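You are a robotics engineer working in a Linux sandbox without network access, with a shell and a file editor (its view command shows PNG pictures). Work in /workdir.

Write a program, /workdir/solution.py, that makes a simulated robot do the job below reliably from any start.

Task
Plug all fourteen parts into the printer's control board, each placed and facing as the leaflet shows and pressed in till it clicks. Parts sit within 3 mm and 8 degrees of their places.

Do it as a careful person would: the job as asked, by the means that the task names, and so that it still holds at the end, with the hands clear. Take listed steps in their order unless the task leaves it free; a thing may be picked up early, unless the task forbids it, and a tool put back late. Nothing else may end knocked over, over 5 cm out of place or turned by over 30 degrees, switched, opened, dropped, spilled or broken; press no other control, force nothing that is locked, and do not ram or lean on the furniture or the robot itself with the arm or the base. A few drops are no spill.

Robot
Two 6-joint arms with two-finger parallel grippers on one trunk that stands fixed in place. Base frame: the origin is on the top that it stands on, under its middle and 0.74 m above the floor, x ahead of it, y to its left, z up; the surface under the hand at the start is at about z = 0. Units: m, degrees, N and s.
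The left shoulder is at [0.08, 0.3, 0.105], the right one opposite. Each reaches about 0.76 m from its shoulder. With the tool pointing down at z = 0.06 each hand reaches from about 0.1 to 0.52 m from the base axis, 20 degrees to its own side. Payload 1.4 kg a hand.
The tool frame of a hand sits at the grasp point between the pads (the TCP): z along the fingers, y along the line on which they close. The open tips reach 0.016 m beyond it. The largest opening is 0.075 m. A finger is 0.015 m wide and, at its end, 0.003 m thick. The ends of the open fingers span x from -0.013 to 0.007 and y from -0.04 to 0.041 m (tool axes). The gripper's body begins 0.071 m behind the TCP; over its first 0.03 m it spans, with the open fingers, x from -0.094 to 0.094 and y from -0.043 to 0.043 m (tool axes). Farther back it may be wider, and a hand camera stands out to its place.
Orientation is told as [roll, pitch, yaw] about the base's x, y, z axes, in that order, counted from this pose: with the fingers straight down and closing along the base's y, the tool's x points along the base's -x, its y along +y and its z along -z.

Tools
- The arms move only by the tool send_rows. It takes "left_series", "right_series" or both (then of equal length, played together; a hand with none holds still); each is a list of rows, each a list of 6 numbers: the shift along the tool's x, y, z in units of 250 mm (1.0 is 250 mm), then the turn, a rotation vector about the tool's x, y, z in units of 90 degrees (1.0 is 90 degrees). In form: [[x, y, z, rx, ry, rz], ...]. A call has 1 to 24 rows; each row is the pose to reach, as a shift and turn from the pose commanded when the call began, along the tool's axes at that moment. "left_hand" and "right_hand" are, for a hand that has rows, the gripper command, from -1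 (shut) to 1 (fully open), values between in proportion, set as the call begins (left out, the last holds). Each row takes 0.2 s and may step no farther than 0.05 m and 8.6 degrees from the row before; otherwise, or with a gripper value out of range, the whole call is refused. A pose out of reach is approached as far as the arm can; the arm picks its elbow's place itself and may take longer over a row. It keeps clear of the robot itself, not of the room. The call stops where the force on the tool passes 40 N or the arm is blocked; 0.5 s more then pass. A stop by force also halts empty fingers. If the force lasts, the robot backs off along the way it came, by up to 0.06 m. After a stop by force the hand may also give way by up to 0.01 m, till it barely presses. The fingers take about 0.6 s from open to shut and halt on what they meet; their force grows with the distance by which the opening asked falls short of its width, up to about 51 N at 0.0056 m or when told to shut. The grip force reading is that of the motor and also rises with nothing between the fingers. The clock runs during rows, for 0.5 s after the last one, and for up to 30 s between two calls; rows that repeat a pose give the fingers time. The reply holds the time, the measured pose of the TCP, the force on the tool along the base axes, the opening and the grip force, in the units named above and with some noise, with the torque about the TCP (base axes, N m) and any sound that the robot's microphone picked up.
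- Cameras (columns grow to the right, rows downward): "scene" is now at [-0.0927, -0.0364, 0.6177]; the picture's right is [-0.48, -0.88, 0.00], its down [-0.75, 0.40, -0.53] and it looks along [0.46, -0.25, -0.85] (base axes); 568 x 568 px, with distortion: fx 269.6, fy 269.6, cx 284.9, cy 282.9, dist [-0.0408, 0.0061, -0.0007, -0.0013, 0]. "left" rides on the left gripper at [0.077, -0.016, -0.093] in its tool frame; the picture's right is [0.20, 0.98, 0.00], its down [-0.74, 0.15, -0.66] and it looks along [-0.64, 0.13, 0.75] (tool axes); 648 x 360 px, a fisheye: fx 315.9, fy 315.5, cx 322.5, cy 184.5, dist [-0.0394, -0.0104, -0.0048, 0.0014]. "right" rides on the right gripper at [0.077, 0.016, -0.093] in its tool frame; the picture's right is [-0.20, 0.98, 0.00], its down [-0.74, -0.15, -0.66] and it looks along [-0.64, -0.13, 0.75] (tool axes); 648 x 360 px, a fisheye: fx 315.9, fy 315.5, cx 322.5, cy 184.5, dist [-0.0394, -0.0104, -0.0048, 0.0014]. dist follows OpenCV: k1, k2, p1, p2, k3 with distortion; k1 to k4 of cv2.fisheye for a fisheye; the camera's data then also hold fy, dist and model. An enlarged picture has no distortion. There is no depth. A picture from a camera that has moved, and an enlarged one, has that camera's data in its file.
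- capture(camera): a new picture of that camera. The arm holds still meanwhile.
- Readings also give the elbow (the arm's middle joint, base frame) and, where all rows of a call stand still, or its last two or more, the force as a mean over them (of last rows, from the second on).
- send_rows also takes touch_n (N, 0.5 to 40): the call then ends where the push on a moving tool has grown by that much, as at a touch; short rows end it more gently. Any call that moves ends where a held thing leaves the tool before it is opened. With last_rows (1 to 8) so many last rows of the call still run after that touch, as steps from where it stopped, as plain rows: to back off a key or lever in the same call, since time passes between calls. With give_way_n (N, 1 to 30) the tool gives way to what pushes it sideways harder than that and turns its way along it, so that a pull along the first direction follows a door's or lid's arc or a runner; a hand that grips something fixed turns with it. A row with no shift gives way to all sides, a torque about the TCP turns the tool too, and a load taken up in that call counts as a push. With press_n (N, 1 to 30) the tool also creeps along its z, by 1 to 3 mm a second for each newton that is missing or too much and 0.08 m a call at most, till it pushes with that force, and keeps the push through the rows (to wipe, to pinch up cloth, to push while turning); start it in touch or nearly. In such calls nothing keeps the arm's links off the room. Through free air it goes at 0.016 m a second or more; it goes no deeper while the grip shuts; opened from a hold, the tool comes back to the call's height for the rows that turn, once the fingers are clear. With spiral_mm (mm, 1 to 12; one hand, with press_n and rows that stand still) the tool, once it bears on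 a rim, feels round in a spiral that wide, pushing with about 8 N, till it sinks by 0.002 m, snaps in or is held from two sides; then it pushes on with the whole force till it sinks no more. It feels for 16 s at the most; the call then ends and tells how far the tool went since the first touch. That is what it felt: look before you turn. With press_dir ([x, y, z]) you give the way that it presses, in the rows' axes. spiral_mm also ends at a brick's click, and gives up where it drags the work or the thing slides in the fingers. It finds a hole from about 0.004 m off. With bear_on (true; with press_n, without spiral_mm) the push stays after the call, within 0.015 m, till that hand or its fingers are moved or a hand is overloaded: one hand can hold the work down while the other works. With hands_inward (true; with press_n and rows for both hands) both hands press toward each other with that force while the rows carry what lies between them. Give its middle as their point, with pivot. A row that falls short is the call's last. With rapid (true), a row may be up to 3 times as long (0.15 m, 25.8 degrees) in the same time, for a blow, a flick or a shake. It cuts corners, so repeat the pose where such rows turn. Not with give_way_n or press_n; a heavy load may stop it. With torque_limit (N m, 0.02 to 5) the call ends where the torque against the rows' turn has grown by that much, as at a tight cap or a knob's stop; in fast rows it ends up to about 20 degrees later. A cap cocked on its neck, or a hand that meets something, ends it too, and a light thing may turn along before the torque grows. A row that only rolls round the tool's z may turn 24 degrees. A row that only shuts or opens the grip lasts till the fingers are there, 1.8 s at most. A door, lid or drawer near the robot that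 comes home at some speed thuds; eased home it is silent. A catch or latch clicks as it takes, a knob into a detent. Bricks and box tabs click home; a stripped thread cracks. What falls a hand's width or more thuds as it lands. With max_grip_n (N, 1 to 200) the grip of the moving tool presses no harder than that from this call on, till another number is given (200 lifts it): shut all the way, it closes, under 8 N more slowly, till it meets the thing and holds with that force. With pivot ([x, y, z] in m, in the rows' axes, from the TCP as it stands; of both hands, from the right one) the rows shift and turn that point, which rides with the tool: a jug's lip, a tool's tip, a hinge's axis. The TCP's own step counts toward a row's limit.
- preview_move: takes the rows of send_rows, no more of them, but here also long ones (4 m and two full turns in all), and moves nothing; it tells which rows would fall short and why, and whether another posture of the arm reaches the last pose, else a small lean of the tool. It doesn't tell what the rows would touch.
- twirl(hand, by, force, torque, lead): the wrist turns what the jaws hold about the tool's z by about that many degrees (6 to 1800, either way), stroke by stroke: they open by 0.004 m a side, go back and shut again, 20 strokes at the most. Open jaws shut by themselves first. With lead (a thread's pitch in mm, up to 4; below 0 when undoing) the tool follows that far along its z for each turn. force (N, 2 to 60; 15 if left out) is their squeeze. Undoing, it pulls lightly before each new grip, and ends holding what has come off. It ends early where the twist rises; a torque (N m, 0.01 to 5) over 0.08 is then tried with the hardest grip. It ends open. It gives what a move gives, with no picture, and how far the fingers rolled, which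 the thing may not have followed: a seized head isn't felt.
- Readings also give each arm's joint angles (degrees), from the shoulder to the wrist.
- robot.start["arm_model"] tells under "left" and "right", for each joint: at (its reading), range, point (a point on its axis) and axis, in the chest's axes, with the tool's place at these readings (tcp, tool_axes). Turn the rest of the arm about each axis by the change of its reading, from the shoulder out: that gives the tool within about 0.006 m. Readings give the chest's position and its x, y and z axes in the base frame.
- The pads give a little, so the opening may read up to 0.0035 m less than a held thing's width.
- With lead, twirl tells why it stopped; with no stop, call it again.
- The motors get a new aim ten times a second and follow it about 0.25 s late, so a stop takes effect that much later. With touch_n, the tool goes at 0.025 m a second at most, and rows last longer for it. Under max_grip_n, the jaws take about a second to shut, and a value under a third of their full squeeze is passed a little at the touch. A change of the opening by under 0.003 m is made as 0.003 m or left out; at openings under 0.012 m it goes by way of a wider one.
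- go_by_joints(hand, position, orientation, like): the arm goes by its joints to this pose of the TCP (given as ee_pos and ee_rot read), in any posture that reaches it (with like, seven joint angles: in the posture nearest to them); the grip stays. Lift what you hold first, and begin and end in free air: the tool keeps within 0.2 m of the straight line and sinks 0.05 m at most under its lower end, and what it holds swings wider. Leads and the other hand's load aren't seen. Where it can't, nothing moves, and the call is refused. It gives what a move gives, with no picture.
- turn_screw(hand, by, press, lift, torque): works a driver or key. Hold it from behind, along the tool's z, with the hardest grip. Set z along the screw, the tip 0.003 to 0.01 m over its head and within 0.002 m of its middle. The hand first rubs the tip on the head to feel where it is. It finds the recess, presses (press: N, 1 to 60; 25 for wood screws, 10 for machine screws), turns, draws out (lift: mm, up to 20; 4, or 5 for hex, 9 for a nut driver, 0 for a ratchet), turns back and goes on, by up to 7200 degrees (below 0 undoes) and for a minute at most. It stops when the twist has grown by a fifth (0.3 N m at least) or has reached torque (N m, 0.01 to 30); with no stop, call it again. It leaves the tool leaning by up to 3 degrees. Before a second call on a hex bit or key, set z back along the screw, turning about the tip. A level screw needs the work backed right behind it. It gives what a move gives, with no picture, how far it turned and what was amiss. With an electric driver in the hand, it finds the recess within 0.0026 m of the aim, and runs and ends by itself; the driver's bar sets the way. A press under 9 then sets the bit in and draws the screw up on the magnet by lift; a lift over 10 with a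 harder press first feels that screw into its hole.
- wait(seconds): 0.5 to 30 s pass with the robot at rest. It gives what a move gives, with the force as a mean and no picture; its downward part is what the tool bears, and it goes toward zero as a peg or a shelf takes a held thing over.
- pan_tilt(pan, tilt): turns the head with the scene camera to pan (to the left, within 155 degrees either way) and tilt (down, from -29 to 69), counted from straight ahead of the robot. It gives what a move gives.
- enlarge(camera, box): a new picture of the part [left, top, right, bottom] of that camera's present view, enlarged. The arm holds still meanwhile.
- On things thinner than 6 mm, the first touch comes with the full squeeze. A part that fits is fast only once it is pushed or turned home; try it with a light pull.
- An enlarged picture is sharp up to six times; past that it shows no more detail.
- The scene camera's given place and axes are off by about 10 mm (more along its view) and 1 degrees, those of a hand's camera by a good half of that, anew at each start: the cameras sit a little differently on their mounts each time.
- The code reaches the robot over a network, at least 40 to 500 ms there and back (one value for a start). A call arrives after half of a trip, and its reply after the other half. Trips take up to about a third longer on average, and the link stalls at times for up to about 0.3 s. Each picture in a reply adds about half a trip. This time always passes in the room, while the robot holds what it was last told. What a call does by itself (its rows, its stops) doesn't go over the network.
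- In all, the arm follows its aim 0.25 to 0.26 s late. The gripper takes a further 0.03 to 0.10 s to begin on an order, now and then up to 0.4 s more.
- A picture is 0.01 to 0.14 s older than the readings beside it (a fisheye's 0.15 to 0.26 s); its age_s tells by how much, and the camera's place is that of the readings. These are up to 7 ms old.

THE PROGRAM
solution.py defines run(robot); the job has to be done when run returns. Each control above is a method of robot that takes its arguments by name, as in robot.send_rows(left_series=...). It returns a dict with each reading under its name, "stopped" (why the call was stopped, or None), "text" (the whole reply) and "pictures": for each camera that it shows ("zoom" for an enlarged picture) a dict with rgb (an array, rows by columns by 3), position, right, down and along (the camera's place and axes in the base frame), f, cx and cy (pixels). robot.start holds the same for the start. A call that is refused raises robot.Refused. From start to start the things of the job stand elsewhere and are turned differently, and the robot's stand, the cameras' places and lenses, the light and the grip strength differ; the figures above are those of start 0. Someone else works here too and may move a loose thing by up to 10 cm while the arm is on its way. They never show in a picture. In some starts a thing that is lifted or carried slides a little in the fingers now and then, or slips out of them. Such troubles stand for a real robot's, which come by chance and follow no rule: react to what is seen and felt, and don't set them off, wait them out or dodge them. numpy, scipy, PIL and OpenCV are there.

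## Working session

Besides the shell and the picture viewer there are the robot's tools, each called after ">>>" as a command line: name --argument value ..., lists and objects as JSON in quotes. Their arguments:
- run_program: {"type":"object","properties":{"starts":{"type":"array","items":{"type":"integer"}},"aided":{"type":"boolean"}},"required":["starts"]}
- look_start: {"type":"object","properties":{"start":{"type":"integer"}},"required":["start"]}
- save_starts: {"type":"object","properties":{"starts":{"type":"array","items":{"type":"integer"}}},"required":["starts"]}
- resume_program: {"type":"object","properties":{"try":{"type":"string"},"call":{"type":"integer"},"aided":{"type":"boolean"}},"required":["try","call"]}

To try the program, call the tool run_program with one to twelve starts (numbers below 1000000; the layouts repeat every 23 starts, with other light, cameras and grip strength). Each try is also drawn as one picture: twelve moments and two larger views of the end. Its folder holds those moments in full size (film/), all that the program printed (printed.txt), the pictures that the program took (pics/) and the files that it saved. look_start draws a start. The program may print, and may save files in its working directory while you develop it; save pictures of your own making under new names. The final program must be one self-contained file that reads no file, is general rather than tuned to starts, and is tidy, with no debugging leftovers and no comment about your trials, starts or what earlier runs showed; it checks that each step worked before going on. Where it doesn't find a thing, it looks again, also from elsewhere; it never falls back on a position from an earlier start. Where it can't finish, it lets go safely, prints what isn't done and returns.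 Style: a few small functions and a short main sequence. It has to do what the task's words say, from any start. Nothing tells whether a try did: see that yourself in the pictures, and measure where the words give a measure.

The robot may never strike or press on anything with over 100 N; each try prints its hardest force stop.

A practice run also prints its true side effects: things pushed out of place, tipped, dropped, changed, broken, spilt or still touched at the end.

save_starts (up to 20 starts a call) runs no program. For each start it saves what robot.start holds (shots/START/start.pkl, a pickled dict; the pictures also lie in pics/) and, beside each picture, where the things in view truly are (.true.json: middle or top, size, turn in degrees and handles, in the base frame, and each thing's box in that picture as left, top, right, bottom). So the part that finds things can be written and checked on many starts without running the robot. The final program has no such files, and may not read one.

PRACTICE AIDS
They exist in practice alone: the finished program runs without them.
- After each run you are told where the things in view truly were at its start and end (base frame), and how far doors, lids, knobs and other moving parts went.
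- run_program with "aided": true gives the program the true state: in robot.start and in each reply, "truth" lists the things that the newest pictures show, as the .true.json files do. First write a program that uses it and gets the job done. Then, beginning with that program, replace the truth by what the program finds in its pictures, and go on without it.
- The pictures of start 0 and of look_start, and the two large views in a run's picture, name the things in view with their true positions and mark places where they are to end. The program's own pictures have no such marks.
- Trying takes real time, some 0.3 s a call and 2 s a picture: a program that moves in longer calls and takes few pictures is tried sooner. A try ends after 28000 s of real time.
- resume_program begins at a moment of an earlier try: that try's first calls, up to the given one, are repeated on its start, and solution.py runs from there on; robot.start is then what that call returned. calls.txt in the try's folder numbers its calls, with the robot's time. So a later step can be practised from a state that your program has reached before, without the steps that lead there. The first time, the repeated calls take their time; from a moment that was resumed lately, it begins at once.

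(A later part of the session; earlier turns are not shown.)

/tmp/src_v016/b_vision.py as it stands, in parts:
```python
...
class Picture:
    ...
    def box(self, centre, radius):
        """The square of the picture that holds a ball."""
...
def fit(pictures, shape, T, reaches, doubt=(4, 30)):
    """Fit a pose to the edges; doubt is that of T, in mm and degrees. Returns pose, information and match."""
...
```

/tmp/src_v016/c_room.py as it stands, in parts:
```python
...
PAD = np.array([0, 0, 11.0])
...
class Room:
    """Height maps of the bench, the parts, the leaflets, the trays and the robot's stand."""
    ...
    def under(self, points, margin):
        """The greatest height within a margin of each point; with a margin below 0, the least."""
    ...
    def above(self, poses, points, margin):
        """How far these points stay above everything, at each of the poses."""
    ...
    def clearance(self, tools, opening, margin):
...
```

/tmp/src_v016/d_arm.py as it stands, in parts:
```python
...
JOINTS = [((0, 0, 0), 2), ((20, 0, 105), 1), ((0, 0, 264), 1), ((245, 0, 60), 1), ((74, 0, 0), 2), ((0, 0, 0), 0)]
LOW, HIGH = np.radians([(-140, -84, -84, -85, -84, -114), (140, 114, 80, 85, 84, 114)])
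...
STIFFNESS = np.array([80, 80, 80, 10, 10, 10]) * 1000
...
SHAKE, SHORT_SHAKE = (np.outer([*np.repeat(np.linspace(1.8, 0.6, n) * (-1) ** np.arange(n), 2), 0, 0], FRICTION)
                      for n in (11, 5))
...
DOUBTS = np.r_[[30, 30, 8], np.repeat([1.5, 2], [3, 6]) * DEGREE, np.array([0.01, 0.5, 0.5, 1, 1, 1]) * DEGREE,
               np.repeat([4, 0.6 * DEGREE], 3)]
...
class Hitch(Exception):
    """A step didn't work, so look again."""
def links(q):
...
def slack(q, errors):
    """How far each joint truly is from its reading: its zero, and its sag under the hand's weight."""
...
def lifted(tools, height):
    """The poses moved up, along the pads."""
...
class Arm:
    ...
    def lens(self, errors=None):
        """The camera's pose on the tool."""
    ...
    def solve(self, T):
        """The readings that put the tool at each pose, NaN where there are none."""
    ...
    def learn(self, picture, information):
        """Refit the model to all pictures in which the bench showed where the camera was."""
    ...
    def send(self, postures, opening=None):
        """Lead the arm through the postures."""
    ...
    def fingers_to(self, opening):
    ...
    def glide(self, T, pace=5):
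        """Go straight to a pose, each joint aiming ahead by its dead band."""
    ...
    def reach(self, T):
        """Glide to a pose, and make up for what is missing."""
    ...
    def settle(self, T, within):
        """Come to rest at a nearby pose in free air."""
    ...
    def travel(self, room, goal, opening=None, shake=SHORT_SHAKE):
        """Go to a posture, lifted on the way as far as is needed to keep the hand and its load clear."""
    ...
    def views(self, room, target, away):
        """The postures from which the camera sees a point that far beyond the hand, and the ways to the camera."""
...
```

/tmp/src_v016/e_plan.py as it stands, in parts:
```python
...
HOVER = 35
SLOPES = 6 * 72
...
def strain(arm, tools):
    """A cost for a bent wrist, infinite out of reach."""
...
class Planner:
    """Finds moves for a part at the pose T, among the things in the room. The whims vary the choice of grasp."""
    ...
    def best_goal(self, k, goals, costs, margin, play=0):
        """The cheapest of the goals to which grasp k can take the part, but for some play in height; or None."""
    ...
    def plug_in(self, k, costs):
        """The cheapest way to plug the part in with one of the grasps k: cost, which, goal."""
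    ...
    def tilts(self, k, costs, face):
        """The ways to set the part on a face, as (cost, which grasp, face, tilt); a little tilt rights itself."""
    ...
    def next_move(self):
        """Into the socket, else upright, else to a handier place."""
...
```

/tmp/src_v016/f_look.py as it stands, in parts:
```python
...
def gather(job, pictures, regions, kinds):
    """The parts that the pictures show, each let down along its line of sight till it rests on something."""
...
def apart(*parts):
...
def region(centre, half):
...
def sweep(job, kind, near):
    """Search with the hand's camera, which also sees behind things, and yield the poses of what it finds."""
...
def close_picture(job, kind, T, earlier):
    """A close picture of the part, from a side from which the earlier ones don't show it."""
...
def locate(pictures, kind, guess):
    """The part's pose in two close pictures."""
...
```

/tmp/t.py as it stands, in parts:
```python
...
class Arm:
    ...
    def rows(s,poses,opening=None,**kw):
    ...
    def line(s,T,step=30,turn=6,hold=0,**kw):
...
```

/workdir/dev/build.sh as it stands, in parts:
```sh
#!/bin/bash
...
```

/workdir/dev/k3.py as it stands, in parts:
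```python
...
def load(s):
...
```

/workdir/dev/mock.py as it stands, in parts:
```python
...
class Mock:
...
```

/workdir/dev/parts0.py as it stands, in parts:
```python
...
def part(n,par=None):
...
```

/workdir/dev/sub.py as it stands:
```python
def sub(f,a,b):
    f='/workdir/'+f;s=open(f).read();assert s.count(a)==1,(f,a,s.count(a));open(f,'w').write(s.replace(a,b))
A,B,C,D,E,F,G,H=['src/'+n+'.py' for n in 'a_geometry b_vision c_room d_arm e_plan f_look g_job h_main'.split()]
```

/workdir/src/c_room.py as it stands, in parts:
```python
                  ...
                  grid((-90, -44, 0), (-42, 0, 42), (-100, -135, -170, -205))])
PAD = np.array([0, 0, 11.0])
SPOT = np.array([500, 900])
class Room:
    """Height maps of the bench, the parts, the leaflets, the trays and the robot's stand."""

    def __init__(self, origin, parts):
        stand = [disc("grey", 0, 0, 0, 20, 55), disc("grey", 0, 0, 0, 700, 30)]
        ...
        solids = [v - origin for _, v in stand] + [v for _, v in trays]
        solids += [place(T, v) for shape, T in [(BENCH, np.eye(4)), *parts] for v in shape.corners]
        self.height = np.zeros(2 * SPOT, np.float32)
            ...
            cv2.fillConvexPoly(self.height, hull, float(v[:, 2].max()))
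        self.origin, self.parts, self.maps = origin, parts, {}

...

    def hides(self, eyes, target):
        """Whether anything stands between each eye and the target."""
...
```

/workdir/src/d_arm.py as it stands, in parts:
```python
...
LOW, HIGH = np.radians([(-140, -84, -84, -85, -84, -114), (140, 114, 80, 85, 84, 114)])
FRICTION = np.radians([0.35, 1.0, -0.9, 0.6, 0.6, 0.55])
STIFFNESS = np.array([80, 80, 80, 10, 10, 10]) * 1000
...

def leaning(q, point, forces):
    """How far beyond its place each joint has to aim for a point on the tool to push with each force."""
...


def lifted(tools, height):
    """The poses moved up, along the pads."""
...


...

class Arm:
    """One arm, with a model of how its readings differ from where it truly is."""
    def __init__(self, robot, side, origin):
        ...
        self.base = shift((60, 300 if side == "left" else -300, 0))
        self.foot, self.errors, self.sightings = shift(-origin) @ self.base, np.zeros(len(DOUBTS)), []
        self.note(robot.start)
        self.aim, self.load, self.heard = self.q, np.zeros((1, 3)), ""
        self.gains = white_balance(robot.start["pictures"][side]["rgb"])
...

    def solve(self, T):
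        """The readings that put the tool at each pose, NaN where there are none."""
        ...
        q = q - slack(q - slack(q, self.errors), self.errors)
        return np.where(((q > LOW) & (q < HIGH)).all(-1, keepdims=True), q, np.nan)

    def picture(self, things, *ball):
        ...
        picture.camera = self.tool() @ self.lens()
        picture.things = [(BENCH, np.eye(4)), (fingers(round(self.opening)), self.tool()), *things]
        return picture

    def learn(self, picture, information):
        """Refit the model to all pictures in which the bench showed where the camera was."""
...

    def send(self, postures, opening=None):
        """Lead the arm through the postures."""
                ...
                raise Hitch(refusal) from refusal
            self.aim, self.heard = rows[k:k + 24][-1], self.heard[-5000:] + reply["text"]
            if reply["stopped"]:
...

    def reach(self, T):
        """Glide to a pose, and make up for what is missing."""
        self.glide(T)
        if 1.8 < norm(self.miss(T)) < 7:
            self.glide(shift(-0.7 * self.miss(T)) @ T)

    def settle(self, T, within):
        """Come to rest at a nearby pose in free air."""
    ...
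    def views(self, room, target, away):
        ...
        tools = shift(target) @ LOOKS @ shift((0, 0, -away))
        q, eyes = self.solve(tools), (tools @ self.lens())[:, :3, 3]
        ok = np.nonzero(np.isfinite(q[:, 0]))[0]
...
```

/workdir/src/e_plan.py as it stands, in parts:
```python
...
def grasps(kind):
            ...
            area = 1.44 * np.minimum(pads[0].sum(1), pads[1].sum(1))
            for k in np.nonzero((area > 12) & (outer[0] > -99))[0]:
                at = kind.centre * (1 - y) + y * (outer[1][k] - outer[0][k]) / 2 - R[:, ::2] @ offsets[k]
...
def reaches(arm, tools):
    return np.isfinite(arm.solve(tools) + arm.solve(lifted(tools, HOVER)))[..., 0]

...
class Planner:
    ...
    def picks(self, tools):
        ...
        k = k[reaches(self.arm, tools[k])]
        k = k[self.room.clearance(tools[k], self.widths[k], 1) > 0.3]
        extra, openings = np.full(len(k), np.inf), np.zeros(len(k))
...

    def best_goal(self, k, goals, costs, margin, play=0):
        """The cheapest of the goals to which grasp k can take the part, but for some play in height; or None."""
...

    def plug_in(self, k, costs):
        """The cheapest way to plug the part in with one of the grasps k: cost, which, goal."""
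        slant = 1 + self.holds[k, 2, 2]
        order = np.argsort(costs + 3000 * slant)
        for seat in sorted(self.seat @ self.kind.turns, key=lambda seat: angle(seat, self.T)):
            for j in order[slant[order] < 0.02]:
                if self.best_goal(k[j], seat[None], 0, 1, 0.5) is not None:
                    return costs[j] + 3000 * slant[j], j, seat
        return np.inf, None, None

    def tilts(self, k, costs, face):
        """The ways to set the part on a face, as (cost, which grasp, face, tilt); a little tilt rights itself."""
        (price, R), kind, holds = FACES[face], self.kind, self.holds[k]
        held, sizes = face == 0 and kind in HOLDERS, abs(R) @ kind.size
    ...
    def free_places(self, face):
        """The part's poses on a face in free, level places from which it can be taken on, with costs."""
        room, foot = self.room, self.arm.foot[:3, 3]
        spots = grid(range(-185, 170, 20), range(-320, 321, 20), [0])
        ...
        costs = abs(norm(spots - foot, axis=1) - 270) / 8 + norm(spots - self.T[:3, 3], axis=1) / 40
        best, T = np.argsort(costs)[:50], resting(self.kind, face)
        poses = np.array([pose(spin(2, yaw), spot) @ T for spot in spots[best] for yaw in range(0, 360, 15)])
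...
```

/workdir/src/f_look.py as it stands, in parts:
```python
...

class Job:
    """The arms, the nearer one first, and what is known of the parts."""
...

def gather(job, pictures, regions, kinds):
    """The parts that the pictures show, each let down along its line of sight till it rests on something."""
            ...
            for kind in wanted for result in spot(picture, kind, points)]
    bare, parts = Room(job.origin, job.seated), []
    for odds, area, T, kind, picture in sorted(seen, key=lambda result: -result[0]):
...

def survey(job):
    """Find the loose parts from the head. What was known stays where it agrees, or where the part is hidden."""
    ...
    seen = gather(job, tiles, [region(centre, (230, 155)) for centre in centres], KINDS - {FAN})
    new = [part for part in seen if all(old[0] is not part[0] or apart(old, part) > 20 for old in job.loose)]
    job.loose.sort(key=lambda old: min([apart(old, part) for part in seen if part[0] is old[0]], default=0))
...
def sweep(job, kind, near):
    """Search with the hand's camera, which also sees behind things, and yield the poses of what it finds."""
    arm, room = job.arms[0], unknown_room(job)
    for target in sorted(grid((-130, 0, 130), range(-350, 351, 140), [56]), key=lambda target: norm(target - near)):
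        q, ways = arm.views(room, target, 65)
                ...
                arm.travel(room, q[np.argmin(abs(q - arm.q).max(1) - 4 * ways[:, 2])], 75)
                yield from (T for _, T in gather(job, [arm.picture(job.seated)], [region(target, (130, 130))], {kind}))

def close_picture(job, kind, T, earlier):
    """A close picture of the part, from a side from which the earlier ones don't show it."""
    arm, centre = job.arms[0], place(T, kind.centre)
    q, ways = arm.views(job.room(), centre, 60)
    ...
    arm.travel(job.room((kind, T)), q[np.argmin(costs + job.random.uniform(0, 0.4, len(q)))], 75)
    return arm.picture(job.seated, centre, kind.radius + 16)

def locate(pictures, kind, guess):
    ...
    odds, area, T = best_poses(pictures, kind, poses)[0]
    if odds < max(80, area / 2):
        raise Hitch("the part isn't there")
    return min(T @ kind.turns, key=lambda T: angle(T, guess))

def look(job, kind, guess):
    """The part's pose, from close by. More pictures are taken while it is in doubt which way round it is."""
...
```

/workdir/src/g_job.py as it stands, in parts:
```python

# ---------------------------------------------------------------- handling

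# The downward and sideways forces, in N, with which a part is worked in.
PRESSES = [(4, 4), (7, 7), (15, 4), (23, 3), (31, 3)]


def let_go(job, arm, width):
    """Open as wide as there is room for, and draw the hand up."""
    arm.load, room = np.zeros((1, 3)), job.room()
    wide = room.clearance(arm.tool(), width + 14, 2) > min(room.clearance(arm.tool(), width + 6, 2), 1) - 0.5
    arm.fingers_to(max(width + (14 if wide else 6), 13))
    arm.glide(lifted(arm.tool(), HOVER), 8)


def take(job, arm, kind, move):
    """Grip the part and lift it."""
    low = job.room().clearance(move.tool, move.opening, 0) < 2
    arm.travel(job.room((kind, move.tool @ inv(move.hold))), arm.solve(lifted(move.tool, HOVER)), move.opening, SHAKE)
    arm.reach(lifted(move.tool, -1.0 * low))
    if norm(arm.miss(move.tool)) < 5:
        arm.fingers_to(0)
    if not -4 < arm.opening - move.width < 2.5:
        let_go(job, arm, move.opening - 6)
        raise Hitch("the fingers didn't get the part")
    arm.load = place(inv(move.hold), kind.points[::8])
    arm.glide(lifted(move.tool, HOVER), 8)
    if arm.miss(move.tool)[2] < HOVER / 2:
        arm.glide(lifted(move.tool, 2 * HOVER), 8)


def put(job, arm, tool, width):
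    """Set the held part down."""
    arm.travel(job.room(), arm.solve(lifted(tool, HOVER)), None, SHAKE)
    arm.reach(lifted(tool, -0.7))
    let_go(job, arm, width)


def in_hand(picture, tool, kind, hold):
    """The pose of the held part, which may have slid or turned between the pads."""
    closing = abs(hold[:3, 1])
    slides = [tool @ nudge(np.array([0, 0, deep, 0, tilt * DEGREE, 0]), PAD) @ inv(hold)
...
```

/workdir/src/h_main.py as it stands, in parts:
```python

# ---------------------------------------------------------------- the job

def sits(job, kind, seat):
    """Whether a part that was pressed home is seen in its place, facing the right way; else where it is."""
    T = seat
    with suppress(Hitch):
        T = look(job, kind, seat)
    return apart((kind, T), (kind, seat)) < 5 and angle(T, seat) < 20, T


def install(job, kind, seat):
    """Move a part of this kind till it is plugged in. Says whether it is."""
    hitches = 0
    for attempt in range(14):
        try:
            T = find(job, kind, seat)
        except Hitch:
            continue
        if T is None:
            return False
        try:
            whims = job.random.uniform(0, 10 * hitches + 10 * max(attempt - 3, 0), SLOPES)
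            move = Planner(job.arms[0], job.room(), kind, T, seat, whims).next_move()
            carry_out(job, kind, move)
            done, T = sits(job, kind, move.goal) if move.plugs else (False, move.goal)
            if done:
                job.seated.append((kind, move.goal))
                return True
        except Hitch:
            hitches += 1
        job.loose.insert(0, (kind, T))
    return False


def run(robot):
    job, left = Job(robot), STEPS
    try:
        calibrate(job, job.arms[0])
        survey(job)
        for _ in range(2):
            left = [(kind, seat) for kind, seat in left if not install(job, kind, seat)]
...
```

```bash
cd /workdir && diff -r old/src_v016 src | head -150
```

```text
diff -r old/src_v016/a_geometry.py src/a_geometry.py
76a77,81
> def level(T):
>     """The pose with only its shift on the table and its turn about the vertical."""
>     return pose(turn(turn_of(T) * UP), T[:3, 3] * (1 - UP))
> 
> 
230c235
<         *[block("steel", x, 0, 0, 6.4, 5.3, 0.7) for x in (-4.7, 4.7)]])
---
>         *[block("steel", x, 0, 0, 6.4, 5.3, 0.7) for x in (-4.7, 4.7)]], [[(-9.5, -2.7, 0), (9.5, 2.7, 18.9)]])
263c268
< SLOTS = [(15, 170 + 45 * k, 9.9) for k in range(3)]
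---
> SLOTS = [(15, 170 + 50 * k, 9.9) for k in range(3)]
269,272c274,285
< def bench_solids():
<     """The mat with the case, the empty board, the foam strip and the holders."""
<     solids = [rounded("mat", 40, 0, 6.5, MAT, 279.6, 659.6, 11), block("pcb", 0, 0, PCB - 1.6, PCB, 136, 200),
<               block("grey", 0, 0, MAT, 11, 147, 211), block("grey", 75.3, 219, MAT, 13, 40, 180),
---
> def mat_solids():
>     """The mat with its foam strip and its holders."""
>     solids = [rounded("mat", 40, 0, 6.5, MAT, 279.6, 659.6, 11), block("grey", 75.3, 219, MAT, 13, 40, 180)]
>     for x, y, top, sx, sy in [*[(x, y, 17, 5.6, 19.4) for x, y, _ in SLOTS],
>                               (10, -170, 16.5, 6.2, 24.2), (-45, -170, 19.3, 4.7, 12.2)]:
>         solids += socket("white", x, y, 9.6, top, sx, sy) + [block("white", x, y, MAT, 9.6, sx + 15.8, sy + 15.8)]
>     return solids + [block("white", 10 + x, -255, MAT, 15, 5, 30) for x in (-12, 12)]
> 
> 
> def case_solids():
>     """The case with the empty board."""
>     solids = [block("pcb", 0, 0, PCB - 1.6, PCB, 136, 200), block("grey", 0, 0, MAT, 11, 147, 211),
284d296
<     solids += [disc("steel", 63, 61 - 30 * k, PCB, PCB + 5.4, 3.1) for k in range(5)]
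289,292c301
<     for x, y, top, sx, sy in [*[(15, 170 + 45 * k, 17, 5.6, 19.4) for k in range(3)],
<                               (10, -170, 16.5, 6.2, 24.2), (-45, -170, 19.3, 4.7, 12.2)]:
<         solids += socket("white", x, y, 9.6, top, sx, sy) + [block("white", x, y, MAT, 9.6, sx + 15.8, sy + 15.8)]
<     return solids + [block("white", 10 + x, -255, MAT, 15, 5, 30) for x in (-12, 12)]
---
>     return solids + [disc("steel", 63, 61 - 30 * k, PCB, PCB + 5.4, 3.1) for k in range(5)]
295c304
< BENCH = Shape(bench_solids(), 3)
---
> GROUND, CASE, BENCH = Shape(mat_solids(), 3), Shape(case_solids(), 3), Shape(mat_solids() + case_solids(), 3)
diff -r old/src_v016/b_vision.py src/b_vision.py
8c8
<     def __init__(self, data, gains, camera=None, things=()):
---
>     def __init__(self, data, gains):
16c16
<         self.camera, self.things = self.told if camera is None else camera, list(things)
---
>         self.camera, self.things = self.told, []
18,19c18,19
<     def project(self, points, camera=None):
<         X = place(inv(self.camera if camera is None else camera), points)
---
>     def project(self, points):
>         X = place(inv(self.camera), points)
41c41
<     def behind(self, points):
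---
>     def behind(self, points, but=None):
47,49c47,50
<             c, far, _ = shape.cast(place(inv(T), eye), rays @ T[:3, :3])
<             colour, depth = np.where(far < depth, c, colour), np.minimum(far, depth)
<             cover = np.where(np.isin(c, (CODE["mat"], CODE["pcb"])), cover, np.minimum(far, cover))
---
>             if shape is not but:
>                 c, far, _ = shape.cast(place(inv(T), eye), rays @ T[:3, :3])
>                 colour, depth = np.where(far < depth, c, colour), np.minimum(far, depth)
>                 cover = np.where(np.isin(c, (CODE["mat"], CODE["pcb"])), cover, np.minimum(far, cover))
69c70
<         ok = picture.behind(place(T, shape.points[k] + s * across))[1] > far - 0.5
---
>         ok = picture.behind(place(T, shape.points[k] + s * across), None if shape in KINDS else shape)[1] > far - 0.5
207,209c208,211
< def slide_bench(picture, steps):
<     """Correct the camera's pose by sliding and turning the mat's and the board's colours over the picture."""
<     points = grid(np.arange(-125, 210, 14), np.arange(-355, 360, 14), [MAT])
---
> def slide(picture, shape, T, steps):
>     """Slide and turn the bench or the case on the table till its colours go best with the picture."""
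>     low, high = shape.centre - shape.size / 2 - 25, shape.centre + shape.size / 2 + 25
>     points = grid(*[np.arange(a, b, shape.radius / 26) for a, b in zip(low[:2], high)], [MAT])
211,212c213,214
<     colour = BENCH.cast(np.array([0, 0, 3000.0]), unit(points - (0, 0, 3000)))[0]
<     mat, board = np.where(colour == CODE["mat"], 1, -1), np.where(colour == CODE["pcb"], 2, -1)
---
>     colour = shape.cast(3000 * UP, unit(points - 3000 * UP))[0]
>     mat, board = np.where(colour == CODE["mat"], 1, -1) * (shape is BENCH), np.where(colour == CODE["pcb"], 2, -1)
215,216c217,218
<     def score(camera):
<         uv = picture.project(points, camera)
---
>     def score(T):
>         uv = picture.project(place(T, points))
223,231c225,226
<         picture.camera = max((pose(spin(2, a / max(5, step / 2)), (x, y, 0)) @ picture.camera for x, y, a in moves), key=score)
< 
< 
< def register(pictures, reaches, doubt):
<     """Correct the pose of the pictures' camera by the bench's edges. Returns information and match."""
<     T, information, match = fit(pictures, BENCH, np.eye(4), reaches, doubt)
<     for picture in pictures:
<         picture.camera = inv(T) @ picture.camera
<     return information, match
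---
>         T = max((T @ pose(spin(2, a / max(5, step / 2)), (x, y, 0)) for x, y, a in moves), key=score)
>     return T
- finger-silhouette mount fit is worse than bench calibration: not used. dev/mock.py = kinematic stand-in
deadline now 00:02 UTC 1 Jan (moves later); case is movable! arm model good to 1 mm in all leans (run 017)
```

```bash
cd /workdir && python3 - <<'EOF'
import sys; sys.path.insert(0,'/workdir/dev')
from sub import *
def between(f,a,b,new):
    f='/workdir/'+f;s=open(f).read();i=s.index(a);j=s.index(b,i) if b else len(s);open(f,'w').write(s[:i]+new+s[j:])
sub(B,'* (shape is BENCH), np.where','* (shape is not CASE), np.where')
sub(B,'"""Slide and turn the bench or the case on the table till','"""Slide and turn the mat, the case or both on the table till')
# ---- room
between(C,'BODY = ','PAD = ','''BODY = np.vstack([grid(np.linspace(-96, 76, 10), np.linspace(-45, 45, 5), (-69,)),
                  *[grid((x,), np.linspace(-45, 45, 5), (z,))
                    for x, z in ((-94, -54), (-105, -64), (93, -78), (110, -100), (118, -130))],
                  grid((-90, -44, 0), (-42, 0, 42), (-100, -135, -170, -205))])
''')
sub(C,'PAD = np.array([0, 0, 11.0])','PAD, TIP = np.array([0, 0, 11.0]), np.array([0, 0, 15.7])')
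sub(C,'"""Height maps of the bench, the parts, the leaflets, the trays and the robot\'s stand."""','"""Height maps of the given things, the leaflets, the trays and the robot\'s stand."""')
sub(C,'def __init__(self, origin, parts):','def __init__(self, origin, things):')
sub(C,'for shape, T in [(BENCH, np.eye(4)), *parts] for v','for shape, T in things for v')
sub(C,'self.origin, self.parts, self.maps = origin, parts, {}','self.maps = {}')
sub(C,'''    def hides(self''','''    def free_spots(self, foot):
        """Level places with room round them, and how unhandy each is for an arm that stands there."""
        spots = grid(range(-185, 170, 20), range(-320, 321, 20), [0])
        spots[:, 2] = self.under(spots, 28)
        spots = spots[spots[:, 2] - self.under(spots, -28) < 0.5]
        return spots, abs(norm(spots - foot[:3, 3], axis=1) - 270) / 8

    def hides(self''')
# ---- arm
sub(D,'''FRICTION = np.radians''','''SPARE = 3 * DEGREE
FRICTION = np.radians''')
between(D,'def leaning(q','def lifted','')
sub(D,'''class Arm:''','''def clicks_in(reply):
    """How many more latches were heard to take than to let go."""
    heard = "".join(line for line in reply["text"].splitlines() if line.startswith("heard"))
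    return heard.count("snap") + heard.count("click") - heard.count("pop")


class Arm:''')
sub(D,'''        self.foot, self.errors, self.sightings = shift(-origin) @ self.base, np.zeros(len(DOUBTS)), []''',
'''        self.foot, self.errors = shift(-origin) @ self.base, np.zeros(len(DOUBTS))
        self.sightings, self.touches = [], []''')
sub(D,'self.aim, self.load, self.heard = self.q, np.zeros((1, 3)), ""','self.aim, self.load, self.clicks = self.q, np.zeros((1, 3)), 0')
sub(D,'def solve(self, T):','def solve(self, T, spare=SPARE):')
sub(D,'''        return np.where(((q > LOW) & (q < HIGH)).all(-1, keepdims=True), q, np.nan)
''','''        return np.where(((q > LOW - spare) & (q < HIGH + spare)).all(-1, keepdims=True), q, np.nan)

    def leaning(self, T, point, forces):
        """How far beyond its place each joint has to aim for a point on the tool at T to push with each force."""
        q = self.solve(T)
        frames = [self.foot @ nudge(self.errors[:6]) @ link for link in links(q + slack(q, self.errors))]
        levers = [np.cross(F[:3, axis], place(T, point) - F[:3, 3]) for F, (_, axis) in zip(frames, JOINTS)]
        return forces @ np.transpose(levers) / STIFFNESS
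''')
sub(D,'picture.things = [(BENCH, np.eye(4)), (fingers(round(self.opening)), self.tool()), *things]','picture.things = [(fingers(round(self.opening)), self.tool()), *things]')
between(D,'    def learn(','    def send(','''    def sight(self, camera, information):
        """Learn from a picture in which the bench showed where the camera was."""
        spread = np.linalg.inv(information / 10 + np.eye(6) / 1e4) + np.diag(np.repeat([0.3, 0.1 * DEGREE], 3) ** 2)
        self.sightings.append((self.q, inv(camera), np.linalg.inv(np.linalg.cholesky(spread))))
        self.refit()

    def refit(self):
        """Fit the model to where the camera was seen to be, and to the heights at which the fingertips touched."""
        postures, seen, weights = map(np.array, zip(*self.sightings))

        def misfit(x):
            errors = x * DOUBTS
            misses = [offset(T, BENCH.centre) for T in self.tool(postures, errors) @ self.lens(errors) @ seen]
            gaps = [(place(self.tool(q, errors), TIP)[2] - height) / 0.3 for q, height in self.touches]
            return np.r_[np.einsum("ijk,ik->ij", weights, misses).ravel(), gaps, x]

        self.errors = least_squares(misfit, self.errors / DOUBTS, loss="soft_l1", f_scale=2, max_nfev=20).x * DOUBTS

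''')
sub(D,'self.aim, self.heard = rows[k:k + 24][-1], self.heard[-5000:] + reply["text"]','self.aim, self.clicks = rows[k:k + 24][-1], self.clicks + clicks_in(reply)')
between(D,'    def reach(','    def settle(','''    def reach(self, T):
        """Go down to a pose in two stages; the second makes up for what friction left missing in the first."""
        self.glide(lifted(T, 12))
        self.aim = self.q
        self.glide(T)

''')
sub(D,'q, eyes = self.solve(tools), (tools','q, eyes = self.solve(tools, 0), (tools')
# ---- planner
sub(E,'''            for k in np.nonzero((area > 12) & (outer[0] > -99))[0]:''','''            for k in np.nonzero((area > 17) & (np.where(pads[0], inset, 0).max(1) > 1.8) & (outer[0] > -99))[0]:''')
sub(E,'np.isfinite(arm.solve(tools) + arm.solve(lifted(tools, HOVER)))','np.isfinite(arm.solve(tools, 0) + arm.solve(lifted(tools, HOVER), 0))')
between(E,'        k = k[self.room.clearance(tools[k], self.widths[k], 1) > 0.3]','    def best_goal(','''        shut = self.room.clearance(tools[k], self.widths[k], 1)
        k, shut = k[shut > 0.3], shut[shut > 0.3]
        extra, openings = np.full(len(k), np.inf), np.zeros(len(k))
        for gap, margin, cost in ((7, 5, 0), (4.5, 2, 8), (2.5, 1, 20)):
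            opening = np.maximum(self.widths[k] + 2 * gap + skew[k] * self.kind.radius / 50, 13)
            j = np.nonzero(np.isinf(extra))[0]
            j = j[self.room.clearance(tools[k[j]], opening[j], margin) > 0.3]
            extra[j], openings[j] = cost + skew[k[j]] / 2, opening[j]
        over_rim = self.room.clearance(tools[k], openings, 1) > shut + 1.5
        extra += 15 * over_rim * np.maximum(4 - shut, 0) + 60 * (1 + tools[k, 2, 2])
        ok = np.isfinite(extra)
        return k[ok], (self.costs[k] + extra)[ok], tools[k[ok]], openings[ok]

''')
between(E,'    def plug_in(','    def tilts(','''    def plug_in(self, k, costs):
        """The cheapest way to plug the part in with one of the grasps k: cost, which, goal."""
        j = np.nonzero(self.holds[k, 2, 2] < -0.98)[0]
        holds, widths, ways = self.holds[k[j]], self.widths[k[j]], [(np.inf, None, None)]
        for seat in self.seat @ self.kind.turns if len(j) else ():
            tools = seat @ holds
            clear = np.minimum(*[self.room.clearance(tools, widths + gaps, 1) for gaps in (0, 7)])
            total = (costs[j] + 3000 * (1 + holds[:, 2, 2]) + strain(self.arm, tools) + angle(seat, self.T) / 30
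                     + np.where(clear < 0, np.inf, 15 * np.maximum(4.5 - clear, 0)))
            ways.append((total.min(), j[total.argmin()], seat))
        return min(ways, key=lambda way: way[0])

''')
between(E,'        room, foot = self.room, self.arm.foot','        best, T = ','''        room = self.room
        spots, costs = room.free_spots(self.arm.foot)
        costs += norm(spots - self.T[:3, 3], axis=1) / 40
''')
# ---- looking
between(F,'class Job:','def gather(','''# How far the case may be from where it is thought to be: it can slide and turn, but stays on the mat.
SLIDING = (4, 4, 1, 0.3, 0.3, 2)


class Job:
    """The working arm and the idle one, and what is known of the case and the parts."""

    def __init__(self, robot):
        self.robot, self.loose, self.seated = robot, list(STOCK), []
        self.gains = white_balance(robot.start["pictures"]["scene"]["rgb"])
        self.case, self.world = np.eye(4), shift((-300, 0, 0))
        self.world = inv(slide(self.head_picture(), BENCH, np.eye(4), (100, 45, 15, 5))) @ self.world
        self.origin = inv(self.world)[:3, 3] * (1 - UP)
        self.arm, self.idle = sorted((Arm(robot, side, self.origin) for side in ("left", "right")),
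                                     key=lambda arm: norm(arm.foot[:3, 3]))
        self.random = np.random.default_rng(0)

    def fixed(self):
        """The mat, the case and the parts that are plugged in."""
        return [(GROUND, np.eye(4)), (CASE, self.case), *[(kind, self.case @ seat) for kind, seat in self.seated]]

    def room(self, *more):
        return Room(self.origin, [*self.fixed(), *self.loose, *more])

    def unknown_room(self):
        """A room in which parts may lie anywhere."""
        return self.room((Shape([block("grey", 10, 0, 0, 55, 400, 800)]), np.eye(4)))

    def head_picture(self, box=None):
        reply = self.robot.enlarge(camera="scene", box=box) if box else self.robot.capture(camera="scene")
        picture = Picture(reply["pictures"]["zoom" if box else "scene"], self.gains)
        picture.camera, picture.things = self.world @ picture.told, self.fixed()
        return picture


def calibrate(job):
    """Look at the bench from very different postures to learn the arm's errors."""
    arm, room = job.arm, job.unknown_room()
    options = np.vstack([arm.views(room, target, 65)[0] for target in grid((-20, 40), (-60, 0, 60), [56])])
    options = options[((arm.tool(options) @ arm.lens())[:, 2, 2] < -0.7) & (options[:, 1] > -45 * DEGREE)]
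    chosen = [options[norm(options - [options[:, 0].mean(), 0, 0, 1.4, 0, 0], axis=1).argmin()]]
    while len(chosen) < 11:
        chosen.append(options[norm((options[:, None] - chosen) * [1, 1, 1, 1, 2, 0.6], axis=2).min(1).argmax()])
    while chosen:
        nearest = abs(np.array(chosen) - arm.q).max(1).argmin() if arm.sightings else 0
        with suppress(Hitch):
            arm.travel(room, chosen.pop(nearest), 75)
            picture = arm.picture([])
            T = slide(picture, BENCH, np.eye(4), (12, 4) if len(arm.sightings) < 4 else ())
            T, information, match = fit([picture], BENCH, T, (12, 8, 5, 3, 2, 1, 1), (15, 4))
            if match > 0.3:
                arm.sight(inv(T) @ picture.camera, information)
    if len(arm.sightings) < 4:
        raise Hitch("the hand's camera doesn't find the board")
    job.origin = (arm.base[:3, 3] - arm.foot[:3, 3] - arm.errors[:3]) * (1 - UP)


def touch_down(job):
    """Touch a free spot, to learn how far the fingertips are from the camera."""
    arm, room = job.arm, job.room()
    spots, costs = room.free_spots(arm.foot)
    for spot in spots[np.argsort(costs + norm(spots, axis=1) / 40)[:30:10]]:
        tools = np.array([pose(spin(2, yaw) @ DOWN, spot + TIP) for yaw in range(0, 360, 30)])
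        tool = tools[np.argmin(strain(arm, tools) - 10 * room.clearance(tools, 20, 8))]
        with suppress(Hitch):
            arm.travel(room, arm.solve(lifted(tool, HOVER)), 20, SHAKE)
            arm.reach(lifted(tool, -6))
            touch, miss = (arm.q, spot[2] - 0.2), arm.miss(tool)[2]
            arm.glide(lifted(tool, HOVER), 8)
            if abs(miss) < 4.5:
                arm.touches.append(touch)
                return arm.refit()


def park(job):
    """Take the arms out of the head's view and each other's way."""
    for arm, swing in ((job.idle, 20), (job.arm, 115)):
        goal = np.radians([np.sign(arm.base[1, 3]) * swing, 0, 8, 80, 0, 0])
        if abs(arm.q - goal).max() > 5 * DEGREE:
            arm.travel(job.room() if arm.touches else job.unknown_room(), goal, 75, SHAKE[-2:])


''')
sub(F,'bare, parts = Room(job.origin, job.seated), []','bare, parts = Room(job.origin, job.fixed()), []')
between(F,'def survey(job):','    new = [part','''def find_case(job, wide, tiles):
    """Correct the head's pictures by the mat, then find the case in them."""
    T = slide(wide, GROUND, np.eye(4), (5,))
    job.world = inv(fit(tiles, GROUND, T, (14, 9, 6, 4, 2.5, 1.5), (15, 1.5))[0]) @ job.world
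    for picture in (wide, *tiles):
        picture.camera = job.world @ picture.told
    fits = [fit(tiles, CASE, T, (6, 4, 2.5, 1.5), SLIDING)
            for T in (job.case, slide(wide, CASE, job.case, (35, 15, 10, 10, 4)))]
    job.case = level(max(fits, key=lambda result: result[2])[0])
    for picture in tiles:
        picture.things = job.fixed()


def survey(job):
    """Find the case and the loose parts from the head. A known part stays where it agrees, or may be hidden."""
    park(job)
    wide, centres = job.head_picture(), grid([0], (-270, 0, 270), [0])
    tiles = [job.head_picture(wide.box(centre, 270)) for centre in centres]
    find_case(job, wide, tiles)
    seen = gather(job, tiles, [region(centre, (230, 155)) for centre in centres], KINDS - {FAN})
''')
sub(F,'arm, room = job.arms[0], unknown_room(job)\n    for target','arm, room = job.arm, job.unknown_room()\n    for target')
sub(F,'[arm.picture(job.seated)], [region','[arm.picture(job.fixed())], [region')
sub(F,'arm, centre = job.arms[0], place','arm, centre = job.arm, place')
sub(F,'return arm.picture(job.seated, centre','return arm.picture(job.fixed(), centre')
sub(F,'''    if odds < max(80, area / 2):
        raise''','''    if odds < max(60, area / 4):
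        raise''')
between(F,'def look(job','','''def rested(room, kind, T, eye):
    """The pose squared up on what the part rests on, if it lies flat; it is moved along the line of sight."""
    centre = place(T, kind.centre)
    flat = nudge(np.r_[0, 0, 0, np.cross(T[:3, :3] @ np.rint(T[2, :3]), UP)], centre) @ T
    gap, ray = room.above(flat, kind.points, -1), centre - eye
    return shift(-gap * ray / ray[2]) @ flat if abs(T[2, :3]).max() > 0.993 and abs(gap) < 3 else T


def look(job, kind, guess):
    """The part's pose, from close by. More pictures are taken while it is in doubt which way round it is."""
    pictures = [close_picture(job, kind, guess, [])]
    pictures.append(close_picture(job, kind, guess, pictures))
    T, eye = locate(pictures, kind, guess), np.mean([picture.camera[:3, 3] for picture in pictures], 0)
    if len(kind.turns) == 1:
        odds = sum(rate_flips(picture, kind, T) for picture in pictures)
        while np.diff(np.sort(odds))[-1] < 30 and len(pictures) < 4:
            pictures.append(close_picture(job, kind, T, pictures))
            odds += rate_flips(pictures[-1], kind, T)
        T = T @ kind.flips[odds.argmax()]
    return rested(Room(job.origin, job.fixed()), kind, T, eye)


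def candidates(job, kind, last):
    """Yield where a part of this kind may be: where one is known, where the head sees one, where the hand does."""
    def known():
        job.loose.sort(key=lambda part: (part[0] is not kind, apart(part, (kind, last))))
        while job.loose and job.loose[0][0] is kind:
            yield job.loose.pop(0)[1]

    for T in known():
        yield (last := T)
        job.loose.append((kind, T))
        break
    survey(job)
    yield from known()
    yield from sweep(job, kind, last[:3, 3])


def find(job, kind, last):
    """The pose of the loose part of this kind nearest to the last one, taken off the list; None if there is none."""
    for guess in candidates(job, kind, last):
        with suppress(Hitch):
            return look(job, kind, guess)
    return None
''')
open('/workdir/'+G,'w').write('''

# ---------------------------------------------------------------- handling

# The sideways forces with which a part feels for its socket, and the downward ones that press it home, in N.
SWAYS, PRESSES = (2.5, 3.5, 4.5), (8, 13, 18, 23, 28, 32)


def let_go(job, width):
    """Open as wide as there is room for, and draw the hand up."""
    arm, room = job.arm, job.room()
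    arm.load = np.zeros((1, 3))
    wide = room.clearance(arm.tool(), width + 14, 2) > min(room.clearance(arm.tool(), width + 6, 2), 1) - 0.5
    arm.fingers_to(max(width + (14 if wide else 6), 13))
    arm.glide(lifted(arm.tool(), HOVER), 8)


def take(job, kind, move):
    """Grip the part and lift it. For a low grip the fingertips go down till they touch."""
    arm, room = job.arm, job.room()
    low = room.clearance(move.tool, move.opening, 0) < 2
    arm.travel(job.room((kind, move.tool @ inv(move.hold))), arm.solve(lifted(move.tool, HOVER)), move.opening, SHAKE)
    arm.reach(lifted(move.tool, -1.5 * low))
    if norm(arm.miss(move.tool)) < 6:
        arm.fingers_to(0)
    if not -4 < arm.opening - move.width < 2.5:
        let_go(job, move.opening - 6)
        raise Hitch("the fingers didn't get the part")
    arm.load = place(inv(move.hold), kind.points[::8])
    arm.glide(lifted(move.tool, HOVER), 8)


def put(job, tool, width):
    """Set the held part down."""
    job.arm.travel(job.room(), job.arm.solve(lifted(tool, HOVER)), None, SHAKE)
    job.arm.reach(lifted(tool, -2))
    let_go(job, width)


def in_hand(picture, tool, kind, hold):
    """The pose of the held part, which may have slid or turned between the pads."""
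    closing = abs(hold[:3, 1])
    slides = [tool @ nudge(np.array([0, 0, deep, 0, tilt * DEGREE, 0]), PAD) @ inv(hold)
              for deep, tilt in product((0, 5), (0, -12, 12))]
    fits = [fit([picture], kind, T, (3, 2, 1, 0.6, 0.4), np.r_[1.5 - 0.7 * closing, 2 + 2 * closing]) for T in slides]
    odds, areas = np.transpose([rate([picture], kind, T) for T, _, _ in fits])
    scores = odds / (areas[0] + 1) + [2 * match for _, _, match in fits] + 0.15 * (np.arange(len(fits)) == 0)
    T = fits[scores.argmax()][0]
    flips = rate_flips(picture, kind, T)
    if len(kind.turns) == 1 and flips[3] > flips[0] + 100:
        raise Hitch("the part is held the wrong way round")
    return T


def aim(job, kind, move, seat):
    """From one picture of the held part over its seat on the case or the mat, the pose of the tool that seats it."""
    arm = job.arm
    shape, was, doubt = (CASE, job.case, SLIDING) if move.plugs else (GROUND, np.eye(4), (1, 0.3))
    picture = arm.picture(job.fixed() + job.loose, place(was @ seat, UP * 25), 55)
    T = in_hand(picture, arm.tool(), kind, move.hold)
    picture.things.append((kind, T))
    fits = [fit([picture], shape, was, (*wide, 3, 2, 1, 0.6), doubt) for wide in ((), (7, 5))]
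    seen, _, match = max(fits, key=lambda result: result[2])
    if move.plugs:
        if match < 0.25:
            raise Hitch("the board isn't where it was")
        job.case = level(seen)
    tool = seen @ seat @ inv(T) @ arm.tool()
    if np.isnan(arm.solve(tool)).any() or job.room().clearance(tool, move.width, 0) < -5:
        raise Hitch("the part has slid too far in the fingers")
    return tool


def wiggle(arm, tool, point, sway):
    """Push a point on the tool down lightly, twisting to and fro about it while a sideways push circles round."""
    turns = np.radians(np.arange(45, 721, 45))
    size = sway * np.minimum(np.minimum(turns, turns[-1] - turns) / 2, 1)
    twists = [nudge(np.r_[np.zeros(5), a], place(tool, point)) @ tool for a in size * np.sin(1.5 * turns) / 100]
    forces = np.stack([size * np.cos(turns), size * np.sin(turns), np.full(len(turns), -4.5)], 1)
    arm.send(arm.solve(np.array(twists)) + arm.leaning(tool, point, forces))


def press(arm, tool, point, depth):
    """Push straight down, ever more firmly, till a latch clicks. Says whether the part is down in its socket."""
    clicks, q, inside = arm.clicks, arm.solve(tool), False
    with suppress(Hitch):
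        for force in PRESSES:
            arm.send(q + arm.leaning(tool, point, np.outer(np.subtract(force, (3, 1, 0, 0)), -UP)))
            *aside, height = arm.miss(tool)
            inside = norm(aside) < 7 and -8 < height < depth - 2.5 - force / 9
            if arm.clicks > clicks or norm(aside) > 7 or height < -8 or force > 15 and height > depth - 1.5:
                break
    arm.send(np.linspace(arm.aim, q, 4)[[1, 2, 3, 3]])
    return inside or arm.clicks > clicks


def work_in(arm, kind, move, tool):
    """Work the part into its holder, or into its socket and press it home. Says whether it is in."""
    clicks, point = arm.clicks, inv(move.hold)[:3, 3]
    with suppress(Hitch):
        arm.glide(tool, 3)
        for sway in SWAYS:
            if arm.miss(tool)[2] > kind.depth - 3.5:
                wiggle(arm, tool, point, sway)
    *aside, height = arm.miss(tool)
    if move.plugs and norm(aside) < 4 and arm.clicks <= clicks:
        return press(arm, tool, point, kind.depth)
    arm.send([arm.solve(tool)] * 2)
    return arm.clicks > clicks or norm(aside) < 4 and height < kind.depth - 2.5


def insert(job, kind, move):
    """Put the held part into its socket or holder, and let go of it once it is in."""
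    arm, seat = job.arm, inv(job.case) @ move.goal if move.plugs else move.goal
    arm.travel(job.room(), arm.solve(lifted(move.goal @ move.hold, HOVER)))
    for attempt in range(3):
        tool = shift(job.random.normal(0, 0.5 * attempt, 3) * (1 - UP)) @ aim(job, kind, move, seat)
        arm.glide(lifted(tool, kind.depth + 4.5))
        arm.settle(lifted(tool, kind.depth + 4.5), 0.8)
        if work_in(arm, kind, move, tool):
            return let_go(job, move.width)
        arm.glide(lifted(tool, HOVER))
        arm.send(arm.aim + SHORT_SHAKE)
        arm.aim = arm.q
    raise Hitch("the part doesn't go in")


def push_home(job, kind, seat):
    """Press a part that stands in its socket home with the shut fingertips."""
    arm, T = job.arm, job.case @ seat
    tools = np.array([T @ pose(spin(2, yaw) @ DOWN, UP * kind.size[2] + TIP) for yaw in range(0, 360, 90)])
    tool = tools[strain(arm, tools).argmin()]
    arm.travel(job.room((kind, T)), arm.solve(lifted(tool, HOVER)), 0, SHAKE)
    arm.reach(tool)
    press(arm, tool, TIP, kind.depth)
    arm.glide(lifted(tool, HOVER), 8)


def carry_out(job, kind, move):
    """Make a move. After a hitch, a part that is still held goes back to where it came from."""
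    arm = job.arm
    try:
        take(job, kind, move)
        if move.plugs or move.goal[2, 2] > 0.9 and kind in HOLDERS:
            insert(job, kind, move)
        else:
            put(job, move.goal @ move.hold, move.width)
    except Hitch:
        with suppress(Hitch):
            if arm.load.any() and arm.opening > 1.5:
                put(job, move.tool, move.width)
        if arm.load.any() or arm.opening < 10:
            let_go(job, move.width)
        raise
''')
open('/workdir/'+H,'w').write('''

# ---------------------------------------------------------------- the job

def in_socket(kind, T, seat):
    """Whether the part stands in this seat's socket, facing the right way."""
    *aside, height = place(T, kind.centre) - place(seat, kind.centre)
    return norm(aside) < 4 and height < kind.depth - 0.5 and min(angle(T @ turned, seat) for turned in kind.turns) < 15


def work_on(job, kind, seat):
    """Move a part of this kind till it clicks in, or stands in its socket and won't. Says whether it is in."""
    clicks, last, hitches, pushes, shaken = job.arm.clicks, job.case @ seat, 0, 0, False
    for attempt in range(16):
        try:
            if shaken:
                survey(job)
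            last, shaken = find(job, kind, last), False
            if last is None:
                return False
            if in_socket(kind, last, job.case @ seat):
                pushes += 1
                push_home(job, kind, seat)
            else:
                whims = job.random.uniform(0, 10 * hitches + 10 * max(attempt - 3, 0), SLOPES)
                move = Planner(job.arm, job.room(), kind, last, job.case @ seat, whims).next_move()
                carry_out(job, kind, move)
                last = move.goal
        except Hitch:
            hitches, shaken = hitches + 1, True
        if job.arm.clicks > clicks or pushes == 2:
            return True
        job.loose.append((kind, last))
    return False


def install(job, kind, seat):
    """Plug in a part and look at it. Says whether its socket is filled."""
    if not work_on(job, kind, seat):
        return False
    with suppress(Hitch):
        if not in_socket(kind, look(job, kind, job.case @ seat), job.case @ seat):
            print(f"A {kind.name} doesn't seem to sit as the leaflet shows.")
    job.seated.append((kind, seat))
    return True


def run(robot):
    job, left = Job(robot), STEPS
    try:
        calibrate(job)
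        survey(job)
        touch_down(job)
        for _ in range(2):
            left = [(kind, seat) for kind, seat in left if not install(job, kind, seat)]
        for kind, seat in job.seated:
            if job.arm.clicks < len(job.seated):
                with suppress(Hitch):
                    push_home(job, kind, seat)
        park(job)
    except Hitch as hitch:
        print("Stopped:", hitch)
    print(f"{job.arm.clicks} of {len(STEPS)} parts clicked home.")
    if left:
        print("Not plugged in:", ", ".join(kind.name for kind, _ in left))
''')
EOF
dev/build.sh
```

```text
1483 solution.py
```

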